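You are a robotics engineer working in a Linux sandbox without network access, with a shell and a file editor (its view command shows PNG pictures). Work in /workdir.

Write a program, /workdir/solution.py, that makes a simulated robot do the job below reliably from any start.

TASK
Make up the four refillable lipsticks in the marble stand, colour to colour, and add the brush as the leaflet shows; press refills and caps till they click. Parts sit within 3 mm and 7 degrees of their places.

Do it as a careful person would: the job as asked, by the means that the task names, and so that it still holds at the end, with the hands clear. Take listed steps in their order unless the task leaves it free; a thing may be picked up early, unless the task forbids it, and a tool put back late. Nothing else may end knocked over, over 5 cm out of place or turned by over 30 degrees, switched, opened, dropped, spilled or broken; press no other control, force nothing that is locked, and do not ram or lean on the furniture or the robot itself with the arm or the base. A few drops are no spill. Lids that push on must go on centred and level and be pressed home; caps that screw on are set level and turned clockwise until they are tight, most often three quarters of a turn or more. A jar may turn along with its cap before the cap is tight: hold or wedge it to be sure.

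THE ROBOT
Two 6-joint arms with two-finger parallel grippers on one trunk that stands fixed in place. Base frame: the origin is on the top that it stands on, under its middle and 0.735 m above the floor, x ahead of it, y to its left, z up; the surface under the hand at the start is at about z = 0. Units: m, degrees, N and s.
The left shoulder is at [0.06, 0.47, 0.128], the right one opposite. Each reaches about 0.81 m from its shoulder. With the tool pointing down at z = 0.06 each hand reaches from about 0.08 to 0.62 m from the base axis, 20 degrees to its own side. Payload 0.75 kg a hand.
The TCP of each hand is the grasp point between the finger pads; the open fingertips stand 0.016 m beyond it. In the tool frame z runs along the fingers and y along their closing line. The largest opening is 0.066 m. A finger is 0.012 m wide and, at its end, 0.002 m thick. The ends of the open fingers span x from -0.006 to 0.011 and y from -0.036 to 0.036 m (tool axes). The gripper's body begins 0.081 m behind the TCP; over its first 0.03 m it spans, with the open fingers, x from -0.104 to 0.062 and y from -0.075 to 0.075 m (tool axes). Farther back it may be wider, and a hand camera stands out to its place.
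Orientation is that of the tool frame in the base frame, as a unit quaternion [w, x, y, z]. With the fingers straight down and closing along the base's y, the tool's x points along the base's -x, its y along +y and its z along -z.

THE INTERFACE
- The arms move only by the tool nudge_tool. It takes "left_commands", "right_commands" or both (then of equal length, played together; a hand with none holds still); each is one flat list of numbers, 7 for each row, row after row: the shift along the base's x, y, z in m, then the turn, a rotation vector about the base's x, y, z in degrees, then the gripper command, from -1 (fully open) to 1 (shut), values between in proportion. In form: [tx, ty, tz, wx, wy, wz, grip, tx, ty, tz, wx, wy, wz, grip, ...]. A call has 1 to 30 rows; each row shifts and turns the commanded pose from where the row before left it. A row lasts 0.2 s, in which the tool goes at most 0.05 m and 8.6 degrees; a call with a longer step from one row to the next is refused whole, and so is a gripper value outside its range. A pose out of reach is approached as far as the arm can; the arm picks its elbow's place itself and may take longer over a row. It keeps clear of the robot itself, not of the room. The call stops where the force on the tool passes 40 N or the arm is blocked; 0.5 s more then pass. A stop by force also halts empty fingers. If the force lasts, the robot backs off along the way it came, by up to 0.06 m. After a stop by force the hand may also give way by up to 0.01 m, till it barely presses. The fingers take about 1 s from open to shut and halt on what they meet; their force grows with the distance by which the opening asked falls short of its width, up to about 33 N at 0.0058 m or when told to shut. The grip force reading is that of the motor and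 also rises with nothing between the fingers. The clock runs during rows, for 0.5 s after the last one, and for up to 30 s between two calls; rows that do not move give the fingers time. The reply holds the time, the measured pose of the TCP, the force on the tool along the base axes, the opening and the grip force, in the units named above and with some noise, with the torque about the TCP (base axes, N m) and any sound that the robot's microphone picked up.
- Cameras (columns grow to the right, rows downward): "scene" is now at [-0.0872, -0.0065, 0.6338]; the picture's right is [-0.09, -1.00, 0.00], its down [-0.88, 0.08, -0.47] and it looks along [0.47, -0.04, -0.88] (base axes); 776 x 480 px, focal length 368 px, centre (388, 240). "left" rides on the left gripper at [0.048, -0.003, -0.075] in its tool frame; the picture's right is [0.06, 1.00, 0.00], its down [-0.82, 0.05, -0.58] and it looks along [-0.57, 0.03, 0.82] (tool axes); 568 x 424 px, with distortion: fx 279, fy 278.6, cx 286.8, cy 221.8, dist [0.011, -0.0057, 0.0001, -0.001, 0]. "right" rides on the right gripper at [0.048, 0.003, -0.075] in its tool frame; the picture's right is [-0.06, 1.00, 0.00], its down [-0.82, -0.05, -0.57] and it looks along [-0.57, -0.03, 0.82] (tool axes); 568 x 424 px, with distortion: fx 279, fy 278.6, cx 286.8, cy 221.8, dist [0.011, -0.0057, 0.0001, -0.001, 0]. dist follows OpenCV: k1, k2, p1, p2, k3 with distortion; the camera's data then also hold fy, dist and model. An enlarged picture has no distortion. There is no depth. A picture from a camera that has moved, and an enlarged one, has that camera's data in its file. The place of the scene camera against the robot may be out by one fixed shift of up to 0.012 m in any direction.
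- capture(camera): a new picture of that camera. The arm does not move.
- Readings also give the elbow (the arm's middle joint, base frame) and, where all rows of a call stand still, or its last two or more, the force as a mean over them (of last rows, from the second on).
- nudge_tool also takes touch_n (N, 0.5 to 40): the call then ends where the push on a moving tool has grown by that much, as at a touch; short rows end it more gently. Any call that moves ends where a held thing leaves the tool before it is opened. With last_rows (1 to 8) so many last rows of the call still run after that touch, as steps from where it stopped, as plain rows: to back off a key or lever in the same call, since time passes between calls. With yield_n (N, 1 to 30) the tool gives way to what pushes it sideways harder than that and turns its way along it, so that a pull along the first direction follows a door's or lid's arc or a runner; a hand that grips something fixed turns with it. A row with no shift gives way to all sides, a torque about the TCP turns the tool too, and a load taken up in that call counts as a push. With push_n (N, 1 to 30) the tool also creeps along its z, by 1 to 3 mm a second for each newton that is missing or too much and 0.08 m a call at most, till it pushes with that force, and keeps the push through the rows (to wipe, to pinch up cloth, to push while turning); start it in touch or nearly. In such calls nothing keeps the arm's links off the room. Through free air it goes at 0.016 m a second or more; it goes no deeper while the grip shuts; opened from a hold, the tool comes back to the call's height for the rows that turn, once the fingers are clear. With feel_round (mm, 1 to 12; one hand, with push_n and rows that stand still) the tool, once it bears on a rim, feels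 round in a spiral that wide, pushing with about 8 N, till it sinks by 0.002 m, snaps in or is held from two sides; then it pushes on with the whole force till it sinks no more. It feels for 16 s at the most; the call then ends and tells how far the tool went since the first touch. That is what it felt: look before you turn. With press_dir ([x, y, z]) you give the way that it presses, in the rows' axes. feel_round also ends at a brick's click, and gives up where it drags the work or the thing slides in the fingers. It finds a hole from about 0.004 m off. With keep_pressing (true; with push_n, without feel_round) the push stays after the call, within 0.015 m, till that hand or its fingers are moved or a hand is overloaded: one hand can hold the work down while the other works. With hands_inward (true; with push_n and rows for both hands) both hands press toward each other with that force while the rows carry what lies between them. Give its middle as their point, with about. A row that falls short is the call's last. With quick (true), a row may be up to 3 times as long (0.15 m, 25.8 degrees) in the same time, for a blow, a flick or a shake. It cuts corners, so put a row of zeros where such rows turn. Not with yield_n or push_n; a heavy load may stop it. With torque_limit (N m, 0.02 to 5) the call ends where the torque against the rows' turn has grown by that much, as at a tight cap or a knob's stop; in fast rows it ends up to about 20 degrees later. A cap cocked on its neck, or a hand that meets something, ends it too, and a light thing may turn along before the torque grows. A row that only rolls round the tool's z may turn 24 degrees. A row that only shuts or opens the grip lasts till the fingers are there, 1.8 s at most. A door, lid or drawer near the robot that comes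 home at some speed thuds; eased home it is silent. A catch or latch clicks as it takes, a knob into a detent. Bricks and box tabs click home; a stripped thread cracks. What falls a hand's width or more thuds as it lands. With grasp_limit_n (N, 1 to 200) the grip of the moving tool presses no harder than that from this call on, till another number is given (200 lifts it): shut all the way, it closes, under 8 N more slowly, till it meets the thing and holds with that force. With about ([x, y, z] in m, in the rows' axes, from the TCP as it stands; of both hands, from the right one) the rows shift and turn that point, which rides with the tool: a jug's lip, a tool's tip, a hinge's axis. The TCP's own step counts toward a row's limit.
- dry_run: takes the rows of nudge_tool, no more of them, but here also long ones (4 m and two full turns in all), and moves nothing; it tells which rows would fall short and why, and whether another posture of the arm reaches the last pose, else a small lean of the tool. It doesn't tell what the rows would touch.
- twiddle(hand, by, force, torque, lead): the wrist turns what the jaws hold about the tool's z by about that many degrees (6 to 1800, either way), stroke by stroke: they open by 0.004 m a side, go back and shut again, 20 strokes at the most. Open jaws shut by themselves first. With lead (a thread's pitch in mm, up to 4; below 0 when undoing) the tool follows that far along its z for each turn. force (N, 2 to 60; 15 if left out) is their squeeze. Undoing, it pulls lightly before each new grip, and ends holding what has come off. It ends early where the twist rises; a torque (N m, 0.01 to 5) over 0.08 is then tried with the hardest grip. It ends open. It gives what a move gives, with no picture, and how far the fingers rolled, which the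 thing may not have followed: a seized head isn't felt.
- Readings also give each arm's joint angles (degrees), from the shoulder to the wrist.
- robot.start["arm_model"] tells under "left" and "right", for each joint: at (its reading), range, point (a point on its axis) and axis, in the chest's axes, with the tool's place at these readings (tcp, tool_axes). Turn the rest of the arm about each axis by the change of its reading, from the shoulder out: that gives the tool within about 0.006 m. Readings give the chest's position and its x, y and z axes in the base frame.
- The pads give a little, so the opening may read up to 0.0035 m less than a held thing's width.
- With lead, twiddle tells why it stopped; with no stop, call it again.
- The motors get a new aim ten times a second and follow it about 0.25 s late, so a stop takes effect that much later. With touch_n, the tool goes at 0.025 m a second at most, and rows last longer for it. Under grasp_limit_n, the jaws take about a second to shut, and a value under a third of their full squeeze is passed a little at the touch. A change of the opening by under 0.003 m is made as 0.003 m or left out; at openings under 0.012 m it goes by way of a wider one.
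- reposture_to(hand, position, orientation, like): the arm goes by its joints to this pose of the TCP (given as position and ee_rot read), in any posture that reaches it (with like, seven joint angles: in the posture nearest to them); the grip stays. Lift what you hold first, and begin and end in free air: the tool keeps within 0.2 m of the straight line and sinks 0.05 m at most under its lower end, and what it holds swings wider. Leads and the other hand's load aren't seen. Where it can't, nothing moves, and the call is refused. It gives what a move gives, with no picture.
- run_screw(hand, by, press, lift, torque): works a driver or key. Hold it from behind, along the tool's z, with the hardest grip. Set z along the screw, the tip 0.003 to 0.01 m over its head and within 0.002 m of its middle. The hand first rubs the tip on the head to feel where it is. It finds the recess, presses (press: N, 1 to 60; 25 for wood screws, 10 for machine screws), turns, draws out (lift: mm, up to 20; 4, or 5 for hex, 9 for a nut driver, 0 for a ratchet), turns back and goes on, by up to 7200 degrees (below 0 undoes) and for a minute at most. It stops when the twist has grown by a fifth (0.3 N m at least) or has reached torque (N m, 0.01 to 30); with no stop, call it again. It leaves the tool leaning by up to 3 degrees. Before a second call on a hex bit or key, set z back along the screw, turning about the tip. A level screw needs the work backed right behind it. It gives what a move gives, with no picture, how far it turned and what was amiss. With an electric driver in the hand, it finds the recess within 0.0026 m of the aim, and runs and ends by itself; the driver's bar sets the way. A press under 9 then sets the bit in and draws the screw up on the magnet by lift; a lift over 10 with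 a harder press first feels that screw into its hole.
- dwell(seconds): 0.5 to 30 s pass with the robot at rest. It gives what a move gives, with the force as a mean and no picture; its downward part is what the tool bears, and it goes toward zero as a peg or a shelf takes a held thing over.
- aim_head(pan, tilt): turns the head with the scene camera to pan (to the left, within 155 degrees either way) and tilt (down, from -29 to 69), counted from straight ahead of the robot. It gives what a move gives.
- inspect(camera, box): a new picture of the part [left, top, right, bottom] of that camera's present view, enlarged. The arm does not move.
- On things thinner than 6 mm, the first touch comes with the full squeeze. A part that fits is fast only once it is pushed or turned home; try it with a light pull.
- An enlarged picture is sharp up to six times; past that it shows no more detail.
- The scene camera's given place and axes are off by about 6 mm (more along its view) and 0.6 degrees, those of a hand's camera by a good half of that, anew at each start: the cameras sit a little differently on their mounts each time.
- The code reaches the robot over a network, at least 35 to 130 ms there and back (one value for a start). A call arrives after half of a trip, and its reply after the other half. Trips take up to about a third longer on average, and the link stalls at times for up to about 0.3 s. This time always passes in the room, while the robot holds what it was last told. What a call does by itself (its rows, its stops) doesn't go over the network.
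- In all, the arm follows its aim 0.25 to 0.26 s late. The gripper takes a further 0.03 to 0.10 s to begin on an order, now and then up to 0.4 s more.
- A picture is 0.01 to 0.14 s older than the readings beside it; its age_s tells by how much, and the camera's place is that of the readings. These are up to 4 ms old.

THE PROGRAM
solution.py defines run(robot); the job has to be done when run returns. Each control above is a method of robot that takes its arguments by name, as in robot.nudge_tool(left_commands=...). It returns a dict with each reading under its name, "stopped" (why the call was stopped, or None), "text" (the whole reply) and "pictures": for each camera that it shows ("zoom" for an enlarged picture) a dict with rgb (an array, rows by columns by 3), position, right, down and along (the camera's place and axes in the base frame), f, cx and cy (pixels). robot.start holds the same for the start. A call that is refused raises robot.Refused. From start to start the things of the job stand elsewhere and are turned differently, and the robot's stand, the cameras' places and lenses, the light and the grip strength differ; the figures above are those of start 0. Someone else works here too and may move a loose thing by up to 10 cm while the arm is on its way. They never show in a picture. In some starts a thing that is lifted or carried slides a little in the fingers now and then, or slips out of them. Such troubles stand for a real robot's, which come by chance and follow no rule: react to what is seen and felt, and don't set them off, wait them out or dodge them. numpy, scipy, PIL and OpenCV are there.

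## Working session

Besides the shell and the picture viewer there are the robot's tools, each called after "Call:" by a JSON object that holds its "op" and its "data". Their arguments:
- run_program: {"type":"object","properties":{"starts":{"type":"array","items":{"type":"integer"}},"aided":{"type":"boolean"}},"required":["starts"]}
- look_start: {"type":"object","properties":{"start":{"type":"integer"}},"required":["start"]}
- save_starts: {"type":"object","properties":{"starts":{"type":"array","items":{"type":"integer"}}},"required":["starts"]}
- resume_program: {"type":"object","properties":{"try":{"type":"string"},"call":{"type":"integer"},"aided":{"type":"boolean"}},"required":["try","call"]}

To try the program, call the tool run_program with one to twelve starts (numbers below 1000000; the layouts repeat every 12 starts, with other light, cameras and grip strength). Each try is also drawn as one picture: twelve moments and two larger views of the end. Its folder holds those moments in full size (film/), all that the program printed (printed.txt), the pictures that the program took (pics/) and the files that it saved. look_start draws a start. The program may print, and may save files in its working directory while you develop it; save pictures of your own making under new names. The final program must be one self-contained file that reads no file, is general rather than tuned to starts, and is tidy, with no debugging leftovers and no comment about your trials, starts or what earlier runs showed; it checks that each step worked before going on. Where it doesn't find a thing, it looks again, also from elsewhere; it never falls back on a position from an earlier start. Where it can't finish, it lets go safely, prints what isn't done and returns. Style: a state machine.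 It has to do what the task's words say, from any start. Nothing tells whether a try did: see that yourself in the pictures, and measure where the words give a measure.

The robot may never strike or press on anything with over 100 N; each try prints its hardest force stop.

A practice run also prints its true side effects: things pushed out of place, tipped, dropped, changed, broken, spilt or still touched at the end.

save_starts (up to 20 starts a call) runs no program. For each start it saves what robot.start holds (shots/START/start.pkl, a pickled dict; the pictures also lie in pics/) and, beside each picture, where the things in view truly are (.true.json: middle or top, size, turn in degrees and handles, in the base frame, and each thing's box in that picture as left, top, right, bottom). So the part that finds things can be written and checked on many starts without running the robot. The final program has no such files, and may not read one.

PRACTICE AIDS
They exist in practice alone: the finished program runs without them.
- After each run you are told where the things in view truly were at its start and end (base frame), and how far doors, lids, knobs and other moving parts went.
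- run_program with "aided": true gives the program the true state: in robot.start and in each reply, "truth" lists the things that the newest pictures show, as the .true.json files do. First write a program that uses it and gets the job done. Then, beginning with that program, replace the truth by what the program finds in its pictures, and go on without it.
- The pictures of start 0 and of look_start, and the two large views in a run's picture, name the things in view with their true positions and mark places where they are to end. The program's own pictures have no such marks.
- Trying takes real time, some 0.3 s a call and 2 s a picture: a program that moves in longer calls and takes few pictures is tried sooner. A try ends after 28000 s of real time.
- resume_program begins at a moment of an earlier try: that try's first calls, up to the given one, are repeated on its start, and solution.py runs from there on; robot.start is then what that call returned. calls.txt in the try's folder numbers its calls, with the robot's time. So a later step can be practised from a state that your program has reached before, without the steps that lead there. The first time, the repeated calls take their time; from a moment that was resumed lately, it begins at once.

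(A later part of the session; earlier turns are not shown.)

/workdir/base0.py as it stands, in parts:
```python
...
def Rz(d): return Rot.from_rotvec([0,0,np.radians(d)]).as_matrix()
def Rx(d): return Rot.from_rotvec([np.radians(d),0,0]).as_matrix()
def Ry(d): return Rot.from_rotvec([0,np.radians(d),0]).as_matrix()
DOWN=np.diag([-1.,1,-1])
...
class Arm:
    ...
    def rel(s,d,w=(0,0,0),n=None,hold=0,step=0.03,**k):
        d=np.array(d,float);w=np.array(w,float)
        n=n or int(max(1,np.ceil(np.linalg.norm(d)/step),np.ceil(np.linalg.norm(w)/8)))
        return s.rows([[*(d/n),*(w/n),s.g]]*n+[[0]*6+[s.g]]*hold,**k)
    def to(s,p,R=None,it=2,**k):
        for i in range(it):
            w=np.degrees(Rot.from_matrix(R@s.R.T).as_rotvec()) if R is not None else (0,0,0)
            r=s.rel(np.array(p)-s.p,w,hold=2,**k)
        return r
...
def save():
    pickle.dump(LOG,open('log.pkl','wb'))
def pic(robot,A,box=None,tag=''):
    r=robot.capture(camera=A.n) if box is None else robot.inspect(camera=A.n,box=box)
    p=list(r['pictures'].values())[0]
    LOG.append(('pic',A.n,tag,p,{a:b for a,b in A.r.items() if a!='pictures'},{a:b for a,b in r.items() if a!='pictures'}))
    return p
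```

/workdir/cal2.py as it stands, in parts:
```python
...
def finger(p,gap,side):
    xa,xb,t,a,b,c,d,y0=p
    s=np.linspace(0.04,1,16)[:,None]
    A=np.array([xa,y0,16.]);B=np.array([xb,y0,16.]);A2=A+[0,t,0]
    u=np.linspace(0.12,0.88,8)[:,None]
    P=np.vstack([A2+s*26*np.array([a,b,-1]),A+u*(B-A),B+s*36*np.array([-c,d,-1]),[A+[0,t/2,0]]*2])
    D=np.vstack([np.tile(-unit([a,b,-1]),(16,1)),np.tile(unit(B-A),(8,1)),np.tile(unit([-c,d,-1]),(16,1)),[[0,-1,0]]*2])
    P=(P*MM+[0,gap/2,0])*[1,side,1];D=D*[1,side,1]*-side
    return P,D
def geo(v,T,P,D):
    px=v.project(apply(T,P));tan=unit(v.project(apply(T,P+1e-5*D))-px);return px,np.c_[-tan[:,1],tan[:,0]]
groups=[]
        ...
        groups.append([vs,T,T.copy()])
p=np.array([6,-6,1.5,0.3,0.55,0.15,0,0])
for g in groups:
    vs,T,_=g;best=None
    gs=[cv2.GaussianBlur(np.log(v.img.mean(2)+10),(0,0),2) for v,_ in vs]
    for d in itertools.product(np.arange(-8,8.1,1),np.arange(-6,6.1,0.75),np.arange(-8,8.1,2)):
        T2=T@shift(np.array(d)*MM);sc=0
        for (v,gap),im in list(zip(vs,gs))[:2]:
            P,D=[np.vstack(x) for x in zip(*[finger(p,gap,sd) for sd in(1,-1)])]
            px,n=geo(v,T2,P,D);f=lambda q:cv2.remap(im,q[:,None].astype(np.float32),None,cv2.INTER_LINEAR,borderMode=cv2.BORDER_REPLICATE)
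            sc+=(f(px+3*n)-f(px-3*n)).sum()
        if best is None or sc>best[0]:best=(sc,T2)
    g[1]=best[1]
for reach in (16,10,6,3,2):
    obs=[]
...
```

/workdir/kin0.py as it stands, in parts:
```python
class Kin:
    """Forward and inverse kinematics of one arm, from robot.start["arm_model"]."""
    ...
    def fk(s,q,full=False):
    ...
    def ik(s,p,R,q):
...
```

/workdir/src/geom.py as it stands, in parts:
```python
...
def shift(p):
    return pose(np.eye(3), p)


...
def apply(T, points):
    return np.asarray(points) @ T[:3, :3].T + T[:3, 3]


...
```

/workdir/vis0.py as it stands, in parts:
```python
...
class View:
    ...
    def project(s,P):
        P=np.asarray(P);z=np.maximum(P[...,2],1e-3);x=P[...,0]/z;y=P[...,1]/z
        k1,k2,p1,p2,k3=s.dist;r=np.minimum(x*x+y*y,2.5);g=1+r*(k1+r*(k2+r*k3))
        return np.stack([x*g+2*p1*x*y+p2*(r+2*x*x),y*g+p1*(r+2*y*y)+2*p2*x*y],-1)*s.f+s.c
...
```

View /workdir/v/a.png

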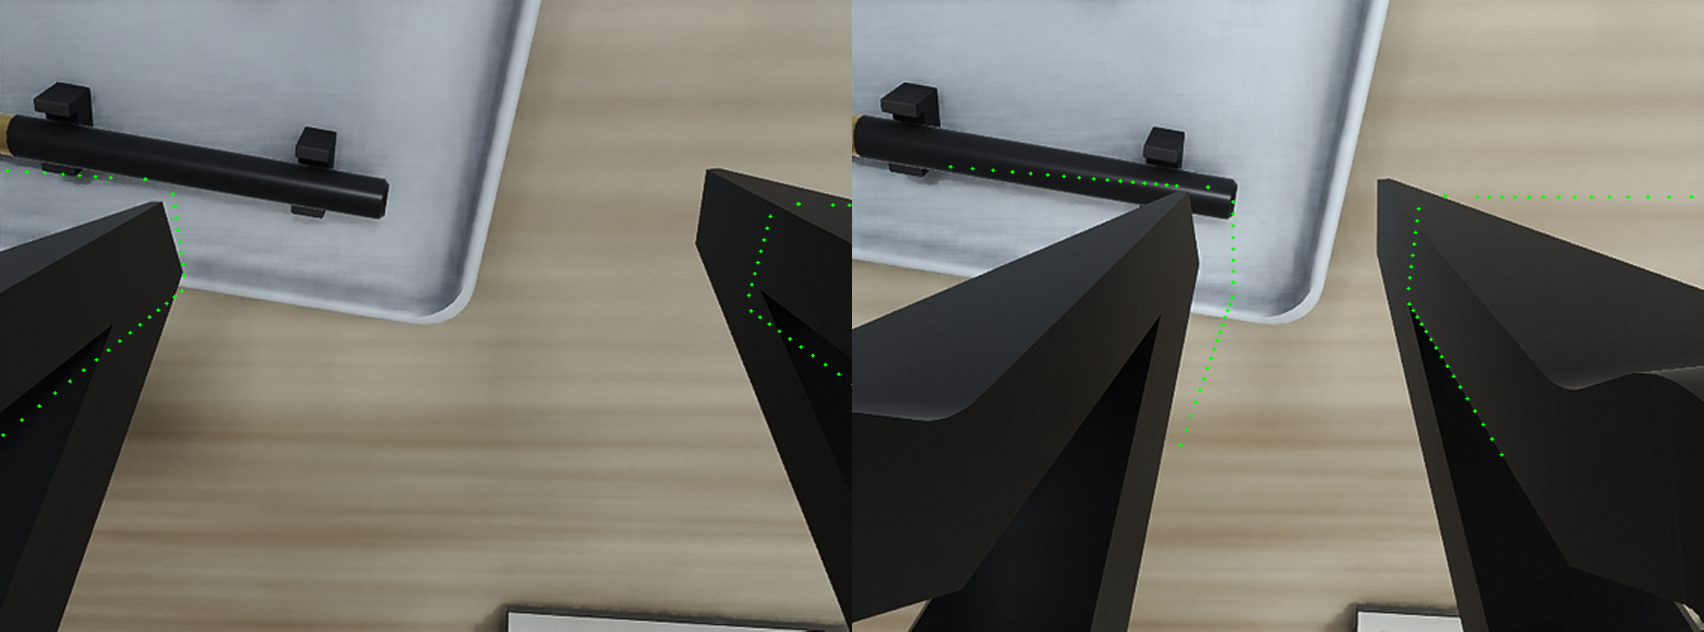

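```bash
cd /workdir; python3 - <<'E'
s=open('cal2.py').read()
a=s.index('p=np.array([6,-6');b=s.index('for g in groups:\n    vs,T,_=g')
s=s[:a]+'''p=np.array([6,-6,1.5,0.3,0.55,0.15,0,0])
vs,T0,_=groups[1]
pts={(0,-1):[(162,202),(183,271),(0,259),(62,630)],(0,1):[(707,170),(696,243),(852,215),(852,612)],(2,-1):[(339,194),(347,263),(0,329),(275,630)],(2,1):[(526,180),(526,254),(852,290),(609,630)]}
def r0(x):
    T=T0@shift(x[8:]*MM);o=[[x[0]+x[1],x[7]*3,(x[2]-1.8)*3,x[6]*30]]
    for (k,sd),q in pts.items():
        v,gap=vs[k];q=np.array(q)/1.5;P,D=finger(x[:8],gap,sd);px,n=geo(v,T,P,D)
        A=apply(T,[[x[0]*MM,sd*(gap/2+x[7]*MM),0.016],[x[1]*MM,sd*(gap/2+x[7]*MM),0.016]])
        o+=[(v.project(A)-q[:2]).ravel(),[(q[2]-px[5])@n[5],(q[3]-px[30])@n[30]]]
    return np.concatenate(o)
r=least_squares(r0,np.r_[p,0,0,0]);print(r.x,r.fun);p=r.x[:8]
v,gap=vs[0];P,D=finger(p,gap,1);px,n=geo(v,T0,P,D);print(px[18],n[18])
'''+s[b:]
s=s.replace('D=D*[1,side,1]*-side','D=D*[1,side,1]*side*SG').replace('def qR','SG=1\ndef qR').replace("np.arange(-8,8.1,1),np.arange(-6,6.1,0.75),np.arange(-8,8.1,2)","np.arange(-7,7.1,1.4),np.arange(-6,6.1,1),np.arange(-7.5,8.1,2.5)")
open('cal2.py','w').write(s)
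open('t.py','w').write(s[:s.index('for g in groups:\n    vs,T,_=g')])
E
python3 t.py | tail -4
```

```text
left [ 47.93  -2.64 -74.39] [ 0.59  9.98 -0.02 -8.17  0.47 -5.75 -5.74  0.36  8.18] [0.0661, 0.043, 0.023, 0.0101]
right [ 47.92   1.8  -73.36] [-0.6   9.98 -0.02 -8.17 -0.5  -5.75 -5.74 -0.33  8.18] [0.0661, 0.043, 0.023, 0.0101]
[ 4.83 -4.83  1.23  0.06  0.81  0.33  0.09 -0.03  3.56  0.12 -0.82] [ 0.01 -0.1  -1.72  2.68  0.61  0.41 -0.27  0.14  0.62  3.48 -0.91  1.58 -0.25  0.8  -4.9  -3.19 -1.37 -0.72  0.17 -0.3   3.64 -2.34 -0.02  1.59 -0.04 -0.57 -2.1   2.04]
[463.85 147.36] [-0.99 -0.14]
```

```bash
cd /workdir; time python3 cal2.py | tail -17
```

```text
[5.022, -5.001, 1.603, 0.256, 0.294, 0.355, 0.101, -0.108] 0.20913631086416623
[5.166, -4.861, 1.575, 0.21, 0.418, 0.358, 0.101, -0.098] 0.18339778475993818
[5.011, -4.989, 1.583, 0.195, 0.455, 0.361, 0.101, -0.093] 0.17194466530623315
[5.012, -4.992, 1.604, 0.193, 0.46, 0.36, 0.101, -0.093] 0.1625289824488242
[5.009, -4.991, 1.638, 0.192, 0.46, 0.36, 0.101, -0.093] 0.14996565187113703
[-1.63  2.01 -7.28 -0.05  0.16 -0.11] tcp in cam [-2.08 -5.36  4.97]
[-3.87  0.9   0.99  0.38 -0.    0.34] tcp in cam [-0.39 -2.59 -2.98]
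[-1.2   1.62 -2.03  0.07  0.1  -0.55] tcp in cam [-1.91 -2.08  0.92]
[-2.11  0.41 -3.95  0.07 -0.06  0.14] tcp in cam [-0.35 -4.07  2.03]
[-0.99 -3.15 -4.56  0.2  -0.17 -0.28] tcp in cam [ 3.27 -3.51  3.25]
[-4.14  4.12 -1.76 -0.02  0.18  0.01] tcp in cam [-4.36 -3.91 -0.77]
[-4.41  1.45  3.09 -0.09  0.07 -0.12] tcp in cam [-1.4  -1.81 -5.11]
[-1.94  1.15 -0.29  0.04 -0.53  0.35] tcp in cam [-0.98 -2.49 -0.89]
[-11.94   0.02   3.87  -0.07  -0.12   0.16] tcp in cam [  0.73  -7.7  -10.03]
[-3.91 -0.93  1.29  0.02 -0.09  0.33] tcp in cam [ 0.97 -2.64 -3.35]
[-2.7   0.24 -2.8   0.23  0.08  0.07] tcp in cam [ 0.28 -3.69  0.74]
[-2.82 -0.9  -0.2   0.34 -0.04 -0.22] tcp in cam [ 0.98 -2.57 -1.49]
real	0m59.286s
user	1m2.845s
sys	0m0.256s
```

View /workdir/v/a.png

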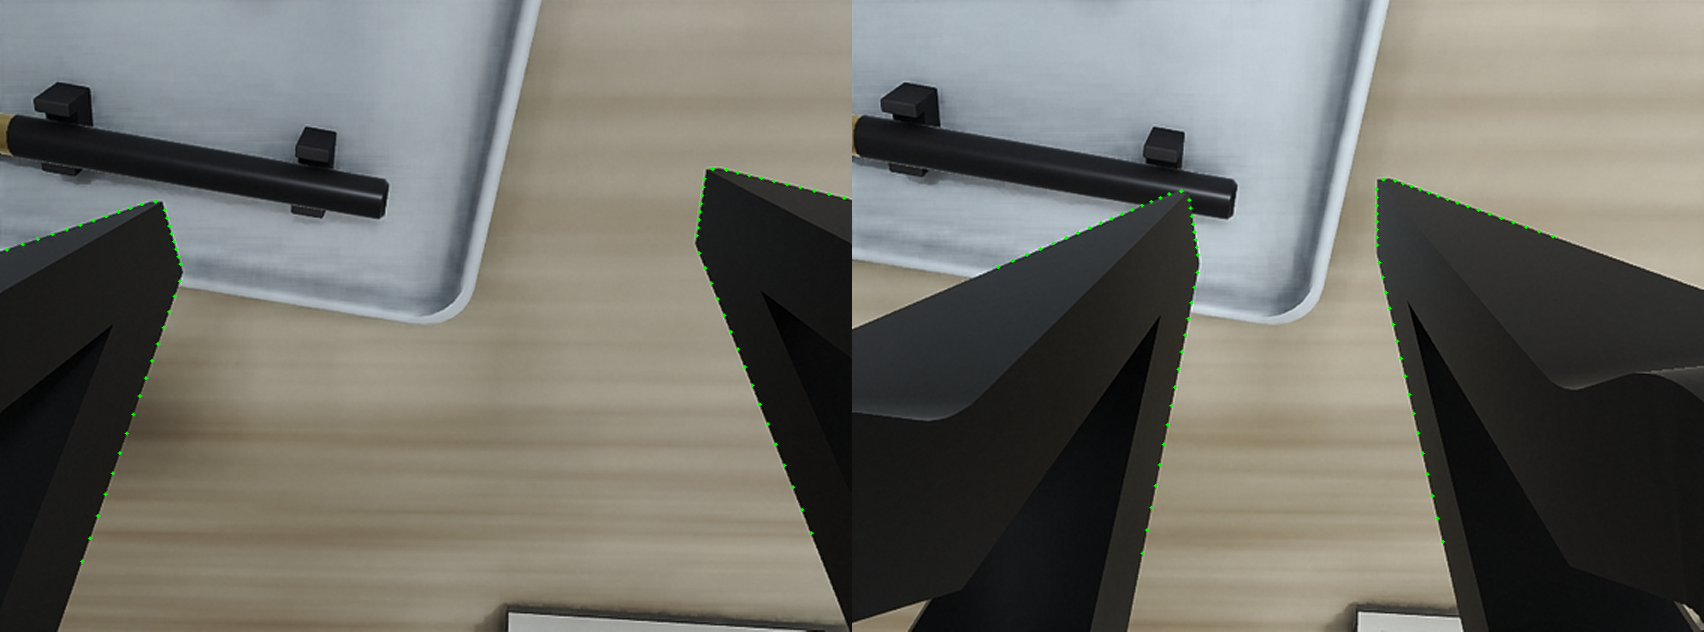

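```bash
cd /workdir; cat > e.py <<'E'
def run(robot):
    L=Arm(robot,'left');R=Arm(robot,'right')
    R.rel([0,-0.15,0])
    K=Kin(robot.start['arm_model']['left'],np.array(robot.start['chest position']))
    out=[]
    for P in ([0.15,0.0,0.11],[0.1,0.24,0.11]):
        L.to(P,DOWN)
        q=K.ik(L.p,L.R,np.radians(L.q[K.use]));qa=q.copy()
        seq=[0.15]*14+[-0.15]*26+[0.15]*14+[0]*4+[-1,-1,0,0,1,1,0,0]
        for d in seq:
            p0,R0=K.fk(qa);qa=qa+np.radians(d)*np.array([1,1,-1,1,1,1]);p1,R1=K.fk(qa)
            L.rel(p1-p0,np.degrees(Rot.from_matrix(R1@R0.T).as_rotvec()),n=1,hold=1)
            out.append((np.degrees(qa-q),np.degrees(K.ik(L.p,L.R,qa)-q),L.q[K.use]-np.degrees(q),L.F))
    pickle.dump(out,open('id.pkl','wb'))
    for A,sg in ((L,1),(R,-1)):
        for P,Ro in (([0.15,0,0.10],DOWN),([0.16,0.08,0.09],DOWN),([0.16,-0.09,0.09],DOWN),([0.15,0,0.2],DOWN),([0.15,0,0.1],Rz(40)@DOWN),([0.15,0,0.1],Rz(-40)@DOWN),([0.15,0,0.1],Rz(-90*sg)@DOWN),
                     ([0.15,0,0.1],Rz(-180*sg)@DOWN),([0.13,0,0.1],Rz(-180*sg)@Ry(-35)@DOWN),([0.15,0.1*sg,0.1],Rz(-90*sg)@Ry(-30)@DOWN),([0.2,0.0,0.11],Ry(25)@DOWN),([0.15,0.05*sg,0.12],Rx(-25*sg)@DOWN),([0.15,-0.03*sg,0.12],Rx(20*sg)@DOWN),([0.15,0.2*sg,0.16],Rz(-90*sg)@DOWN)):
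            A.to(P,Ro,it=1);A.rel([0,0,0],n=4);pic(robot,A,[0,0,568,424],tag='stand')
        A.to([0.3,0.2*sg,0.2],DOWN,it=1);A.rel([0,0,0],n=4);pic(robot,A,[130,100,430,324],tag='finger')
    save()
E
cat base0.py kin0.py e.py > solution.py
```

```text
(no output)
```

Call:
{"op": "run_program", "data": {"starts": [0,5,8]}}

```text
start 0: the program ran to its end; ended at 260 s after 227 calls; force stops 0; side effects: none; picture: runs/007_start0/film.png
truly, at the start (base frame, m): marble stand middle [0.15, -0.011, 0.013], turned -98.0 degrees; lipstick case middle [0.058, 0.287, 0.019], turned -88.0 degrees; lipstick case middle [0.123, 0.197, 0.019], turned -88.0 degrees; lipstick case middle [0.059, 0.202, 0.019], turned -88.0 degrees; lipstick case middle [0.118, 0.284, 0.019], turned -88.0 degrees; short lip brush middle [0.225, -0.282, 0.017], turned -10.0 degrees; lipstick refill middle [0.154, -0.234, 0.032], turned -100.0 degrees; refill case cap middle [0.241, 0.203, 0.028], turned -88.0 degrees; lipstick refill middle [0.07, -0.219, 0.032], turned -50.0 degrees; refill case cap middle [0.18, 0.293, 0.028], turned -88.0 degrees; lipstick refill middle [0.156, -0.306, 0.032], turned 0.0 degrees; refill case cap middle [0.242, 0.289, 0.028], turned -88.0 degrees; lipstick refill middle [0.072, -0.29, 0.032], turned 50.0 degrees; refill case cap middle [0.181, 0.207, 0.028], turned -88.0 degrees; refill leaflet middle [0.523, 0.021, 0.133], turned -94.0 degrees; case tray middle [0.15, 0.246, 0.008], turned -88.0 degrees
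truly, at the end (base frame, m): marble stand middle [0.15, -0.011, 0.013], turned -98.0 degrees; lipstick case middle [0.058, 0.287, 0.019], turned -88.0 degrees; lipstick case middle [0.123, 0.197, 0.019], turned -88.0 degrees; lipstick case middle [0.059, 0.202, 0.019], turned -88.0 degrees; lipstick case middle [0.118, 0.284, 0.019], turned -88.0 degrees; short lip brush middle [0.225, -0.282, 0.017], turned -10.0 degrees; lipstick refill middle [0.154, -0.234, 0.032], turned -100.0 degrees; refill case cap middle [0.241, 0.203, 0.028], turned -88.0 degrees; lipstick refill middle [0.07, -0.219, 0.032], turned -50.0 degrees; refill case cap middle [0.18, 0.293, 0.028], turned -88.0 degrees; lipstick refill middle [0.156, -0.306, 0.032], turned 0.0 degrees; refill case cap middle [0.242, 0.289, 0.028], turned -88.0 degrees; lipstick refill middle [0.072, -0.29, 0.032], turned 50.0 degrees; refill case cap middle [0.181, 0.207, 0.028], turned -88.0 degrees; case tray middle [0.15, 0.246, 0.008], turned -88.0 degrees; refill tray middle [0.138, -0.267, 0.009], turned -100.0 degrees

start 5: the program ran to its end; ended at 278 s after 227 calls; force stops 0; side effects: none; picture: runs/007_start5/film.png
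truly, at the start (base frame, m): marble stand middle [0.163, -0.031, 0.013], turned -76.0 degrees; lipstick case middle [0.086, 0.264, 0.019], turned -91.0 degrees; lipstick case middle [0.147, 0.17, 0.019], turned -91.0 degrees; lipstick case middle [0.083, 0.179, 0.019], turned -91.0 degrees; lipstick case middle [0.146, 0.258, 0.019], turned -91.0 degrees; short lip brush middle [0.23, -0.276, 0.017], turned 0.0 degrees; lipstick refill middle [0.151, -0.242, 0.032], turned -90.0 degrees; refill case cap middle [0.265, 0.171, 0.028], turned -91.0 degrees; lipstick refill middle [0.066, -0.242, 0.032], turned -40.0 degrees; refill case cap middle [0.208, 0.263, 0.028], turned -91.0 degrees; lipstick refill middle [0.166, -0.312, 0.032], turned 10.0 degrees; refill case cap middle [0.27, 0.257, 0.028], turned -91.0 degrees; lipstick refill middle [0.081, -0.312, 0.032], turned 60.0 degrees; refill case cap middle [0.205, 0.178, 0.028], turned -91.0 degrees; refill leaflet middle [0.455, 0.007, 0.133], turned -89.0 degrees; case tray middle [0.176, 0.218, 0.008], turned -91.0 degrees
truly, at the end (base frame, m): marble stand middle [0.163, -0.031, 0.013], turned -76.0 degrees; lipstick case middle [0.086, 0.264, 0.019], turned -91.0 degrees; lipstick case middle [0.147, 0.17, 0.019], turned -91.0 degrees; lipstick case middle [0.083, 0.179, 0.019], turned -91.0 degrees; lipstick case middle [0.146, 0.258, 0.019], turned -91.0 degrees; short lip brush middle [0.23, -0.276, 0.017], turned 0.0 degrees; lipstick refill middle [0.151, -0.242, 0.032], turned -90.0 degrees; refill case cap middle [0.265, 0.171, 0.028], turned -91.0 degrees; lipstick refill middle [0.066, -0.242, 0.032], turned -40.0 degrees; refill case cap middle [0.208, 0.263, 0.028], turned -91.0 degrees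; lipstick refill middle [0.166, -0.312, 0.032], turned 10.0 degrees; refill case cap middle [0.27, 0.257, 0.028], turned -91.0 degrees; lipstick refill middle [0.081, -0.312, 0.032], turned 60.0 degrees; refill case cap middle [0.205, 0.178, 0.028], turned -91.0 degrees; case tray middle [0.176, 0.218, 0.008], turned -91.0 degrees; refill tray middle [0.141, -0.277, 0.009], turned -90.0 degrees

start 8: the program ran to its end; ended at 267 s after 227 calls; force stops 0; side effects: none; picture: runs/007_start8/film.png
truly, at the start (base frame, m): marble stand middle [0.168, -0.028, 0.013], turned -104.0 degrees; lipstick case middle [0.018, 0.299, 0.019], turned -93.0 degrees; lipstick case middle [0.075, 0.202, 0.019], turned -93.0 degrees; lipstick case middle [0.012, 0.214, 0.019], turned -93.0 degrees; lipstick case middle [0.078, 0.29, 0.019], turned -93.0 degrees; short lip brush middle [0.213, -0.269, 0.017], turned 1.0 degrees; lipstick refill middle [0.134, -0.236, 0.032], turned -89.0 degrees; refill case cap middle [0.193, 0.198, 0.028], turned -93.0 degrees; lipstick refill middle [0.049, -0.238, 0.032], turned -39.0 degrees; refill case cap middle [0.14, 0.293, 0.028], turned -93.0 degrees; lipstick refill middle [0.15, -0.306, 0.032], turned 11.0 degrees; refill case cap middle [0.202, 0.284, 0.028], turned -93.0 degrees; lipstick refill middle [0.065, -0.307, 0.032], turned 61.0 degrees; refill case cap middle [0.133, 0.207, 0.028], turned -93.0 degrees; refill leaflet middle [0.456, -0.031, 0.133], turned -108.0 degrees; refill tray middle [0.124, -0.271, 0.009], turned -89.0 degrees
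truly, at the end (base frame, m): marble stand middle [0.168, -0.028, 0.013], turned -104.0 degrees; lipstick case middle [0.018, 0.299, 0.019], turned -93.0 degrees; lipstick case middle [0.075, 0.202, 0.019], turned -93.0 degrees; lipstick case middle [0.012, 0.214, 0.019], turned -93.0 degrees; lipstick case middle [0.078, 0.29, 0.019], turned -93.0 degrees; short lip brush middle [0.213, -0.269, 0.017], turned 1.0 degrees; lipstick refill middle [0.134, -0.236, 0.032], turned -89.0 degrees; refill case cap middle [0.193, 0.198, 0.028], turned -93.0 degrees; lipstick refill middle [0.049, -0.238, 0.032], turned -39.0 degrees; refill case cap middle [0.14, 0.293, 0.028], turned -93.0 degrees; lipstick refill middle [0.15, -0.306, 0.032], turned 11.0 degrees; refill case cap middle [0.202, 0.284, 0.028], turned -93.0 degrees; lipstick refill middle [0.065, -0.307, 0.032], turned 61.0 degrees; refill case cap middle [0.133, 0.207, 0.028], turned -93.0 degrees; refill leaflet middle [0.456, -0.031, 0.133], turned -108.0 degrees; refill tray middle [0.124, -0.271, 0.009], turned -89.0 degrees
```

```bash
cd /workdir; cat > plot.py <<'E'
import cv2,numpy as np
COL=[(200,0,0),(0,150,0),(0,0,220),(0,140,200),(180,0,180),(120,120,0),(0,0,0)]
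def plot(series,w=520,h=300,title='',ylim=None,xlim=None):
    im=np.full((h,w,3),255,np.uint8)
    xs=np.concatenate([s[0] for s in series]);ys=np.concatenate([s[1] for s in series])
    x0,x1=xlim or (xs.min(),xs.max());y0,y1=ylim or (ys.min(),ys.max());y1+=1e-9;x1+=1e-9
    f=lambda x,y:(int(40+(x-x0)/(x1-x0)*(w-50)),int(h-20-(y-y0)/(y1-y0)*(h-40)))
    for t in np.linspace(y0,y1,9):
        cv2.line(im,f(x0,t),f(x1,t),(225,225,225),1);cv2.putText(im,'%.2f'%t,(0,f(x0,t)[1]+3),0,0.35,(0,0,0),1)
    for t in np.linspace(x0,x1,6): cv2.putText(im,'%.1f'%t,(f(t,y0)[0]-10,h-5),0,0.35,(0,0,0),1)
    for i,s in enumerate(series):
        p=[f(x,y) for x,y in zip(s[0],s[1])]
        for a,b in zip(p,p[1:]):cv2.line(im,a,b,COL[i%7],1,cv2.LINE_AA)
        for a in p:cv2.circle(im,a,1,COL[i%7],-1)
    cv2.putText(im,title,(45,13),0,0.45,(0,0,0),1)
    return im
def grid(ims,cols,out):
    while len(ims)%cols:ims.append(np.full_like(ims[0],255))
    cv2.imwrite(out,np.vstack([np.hstack(ims[i:i+cols]) for i in range(0,len(ims),cols)]))
E
cat > an4.py <<'E'
from plot import *
import pickle
D=[pickle.load(open(f'runs/007_start{s}/id.pkl','rb')) for s in (0,5,8)]
ims=[]
for half in (0,1):
  for j in range(6):
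    ser=[]
    for d in D:
        d=d[half*66:half*66+66];a=np.array([e[0][j] for e in d]);m=np.array([e[1][j] for e in d])
        ser.append((np.arange(len(a)),a-m))
    ims.append(plot(ser,title=f'posture {half} joint {j}: command - measured (deg)'))
grid(ims,3,'v/a.png')
E
python3 an4.py
```

```text
(no output)
```

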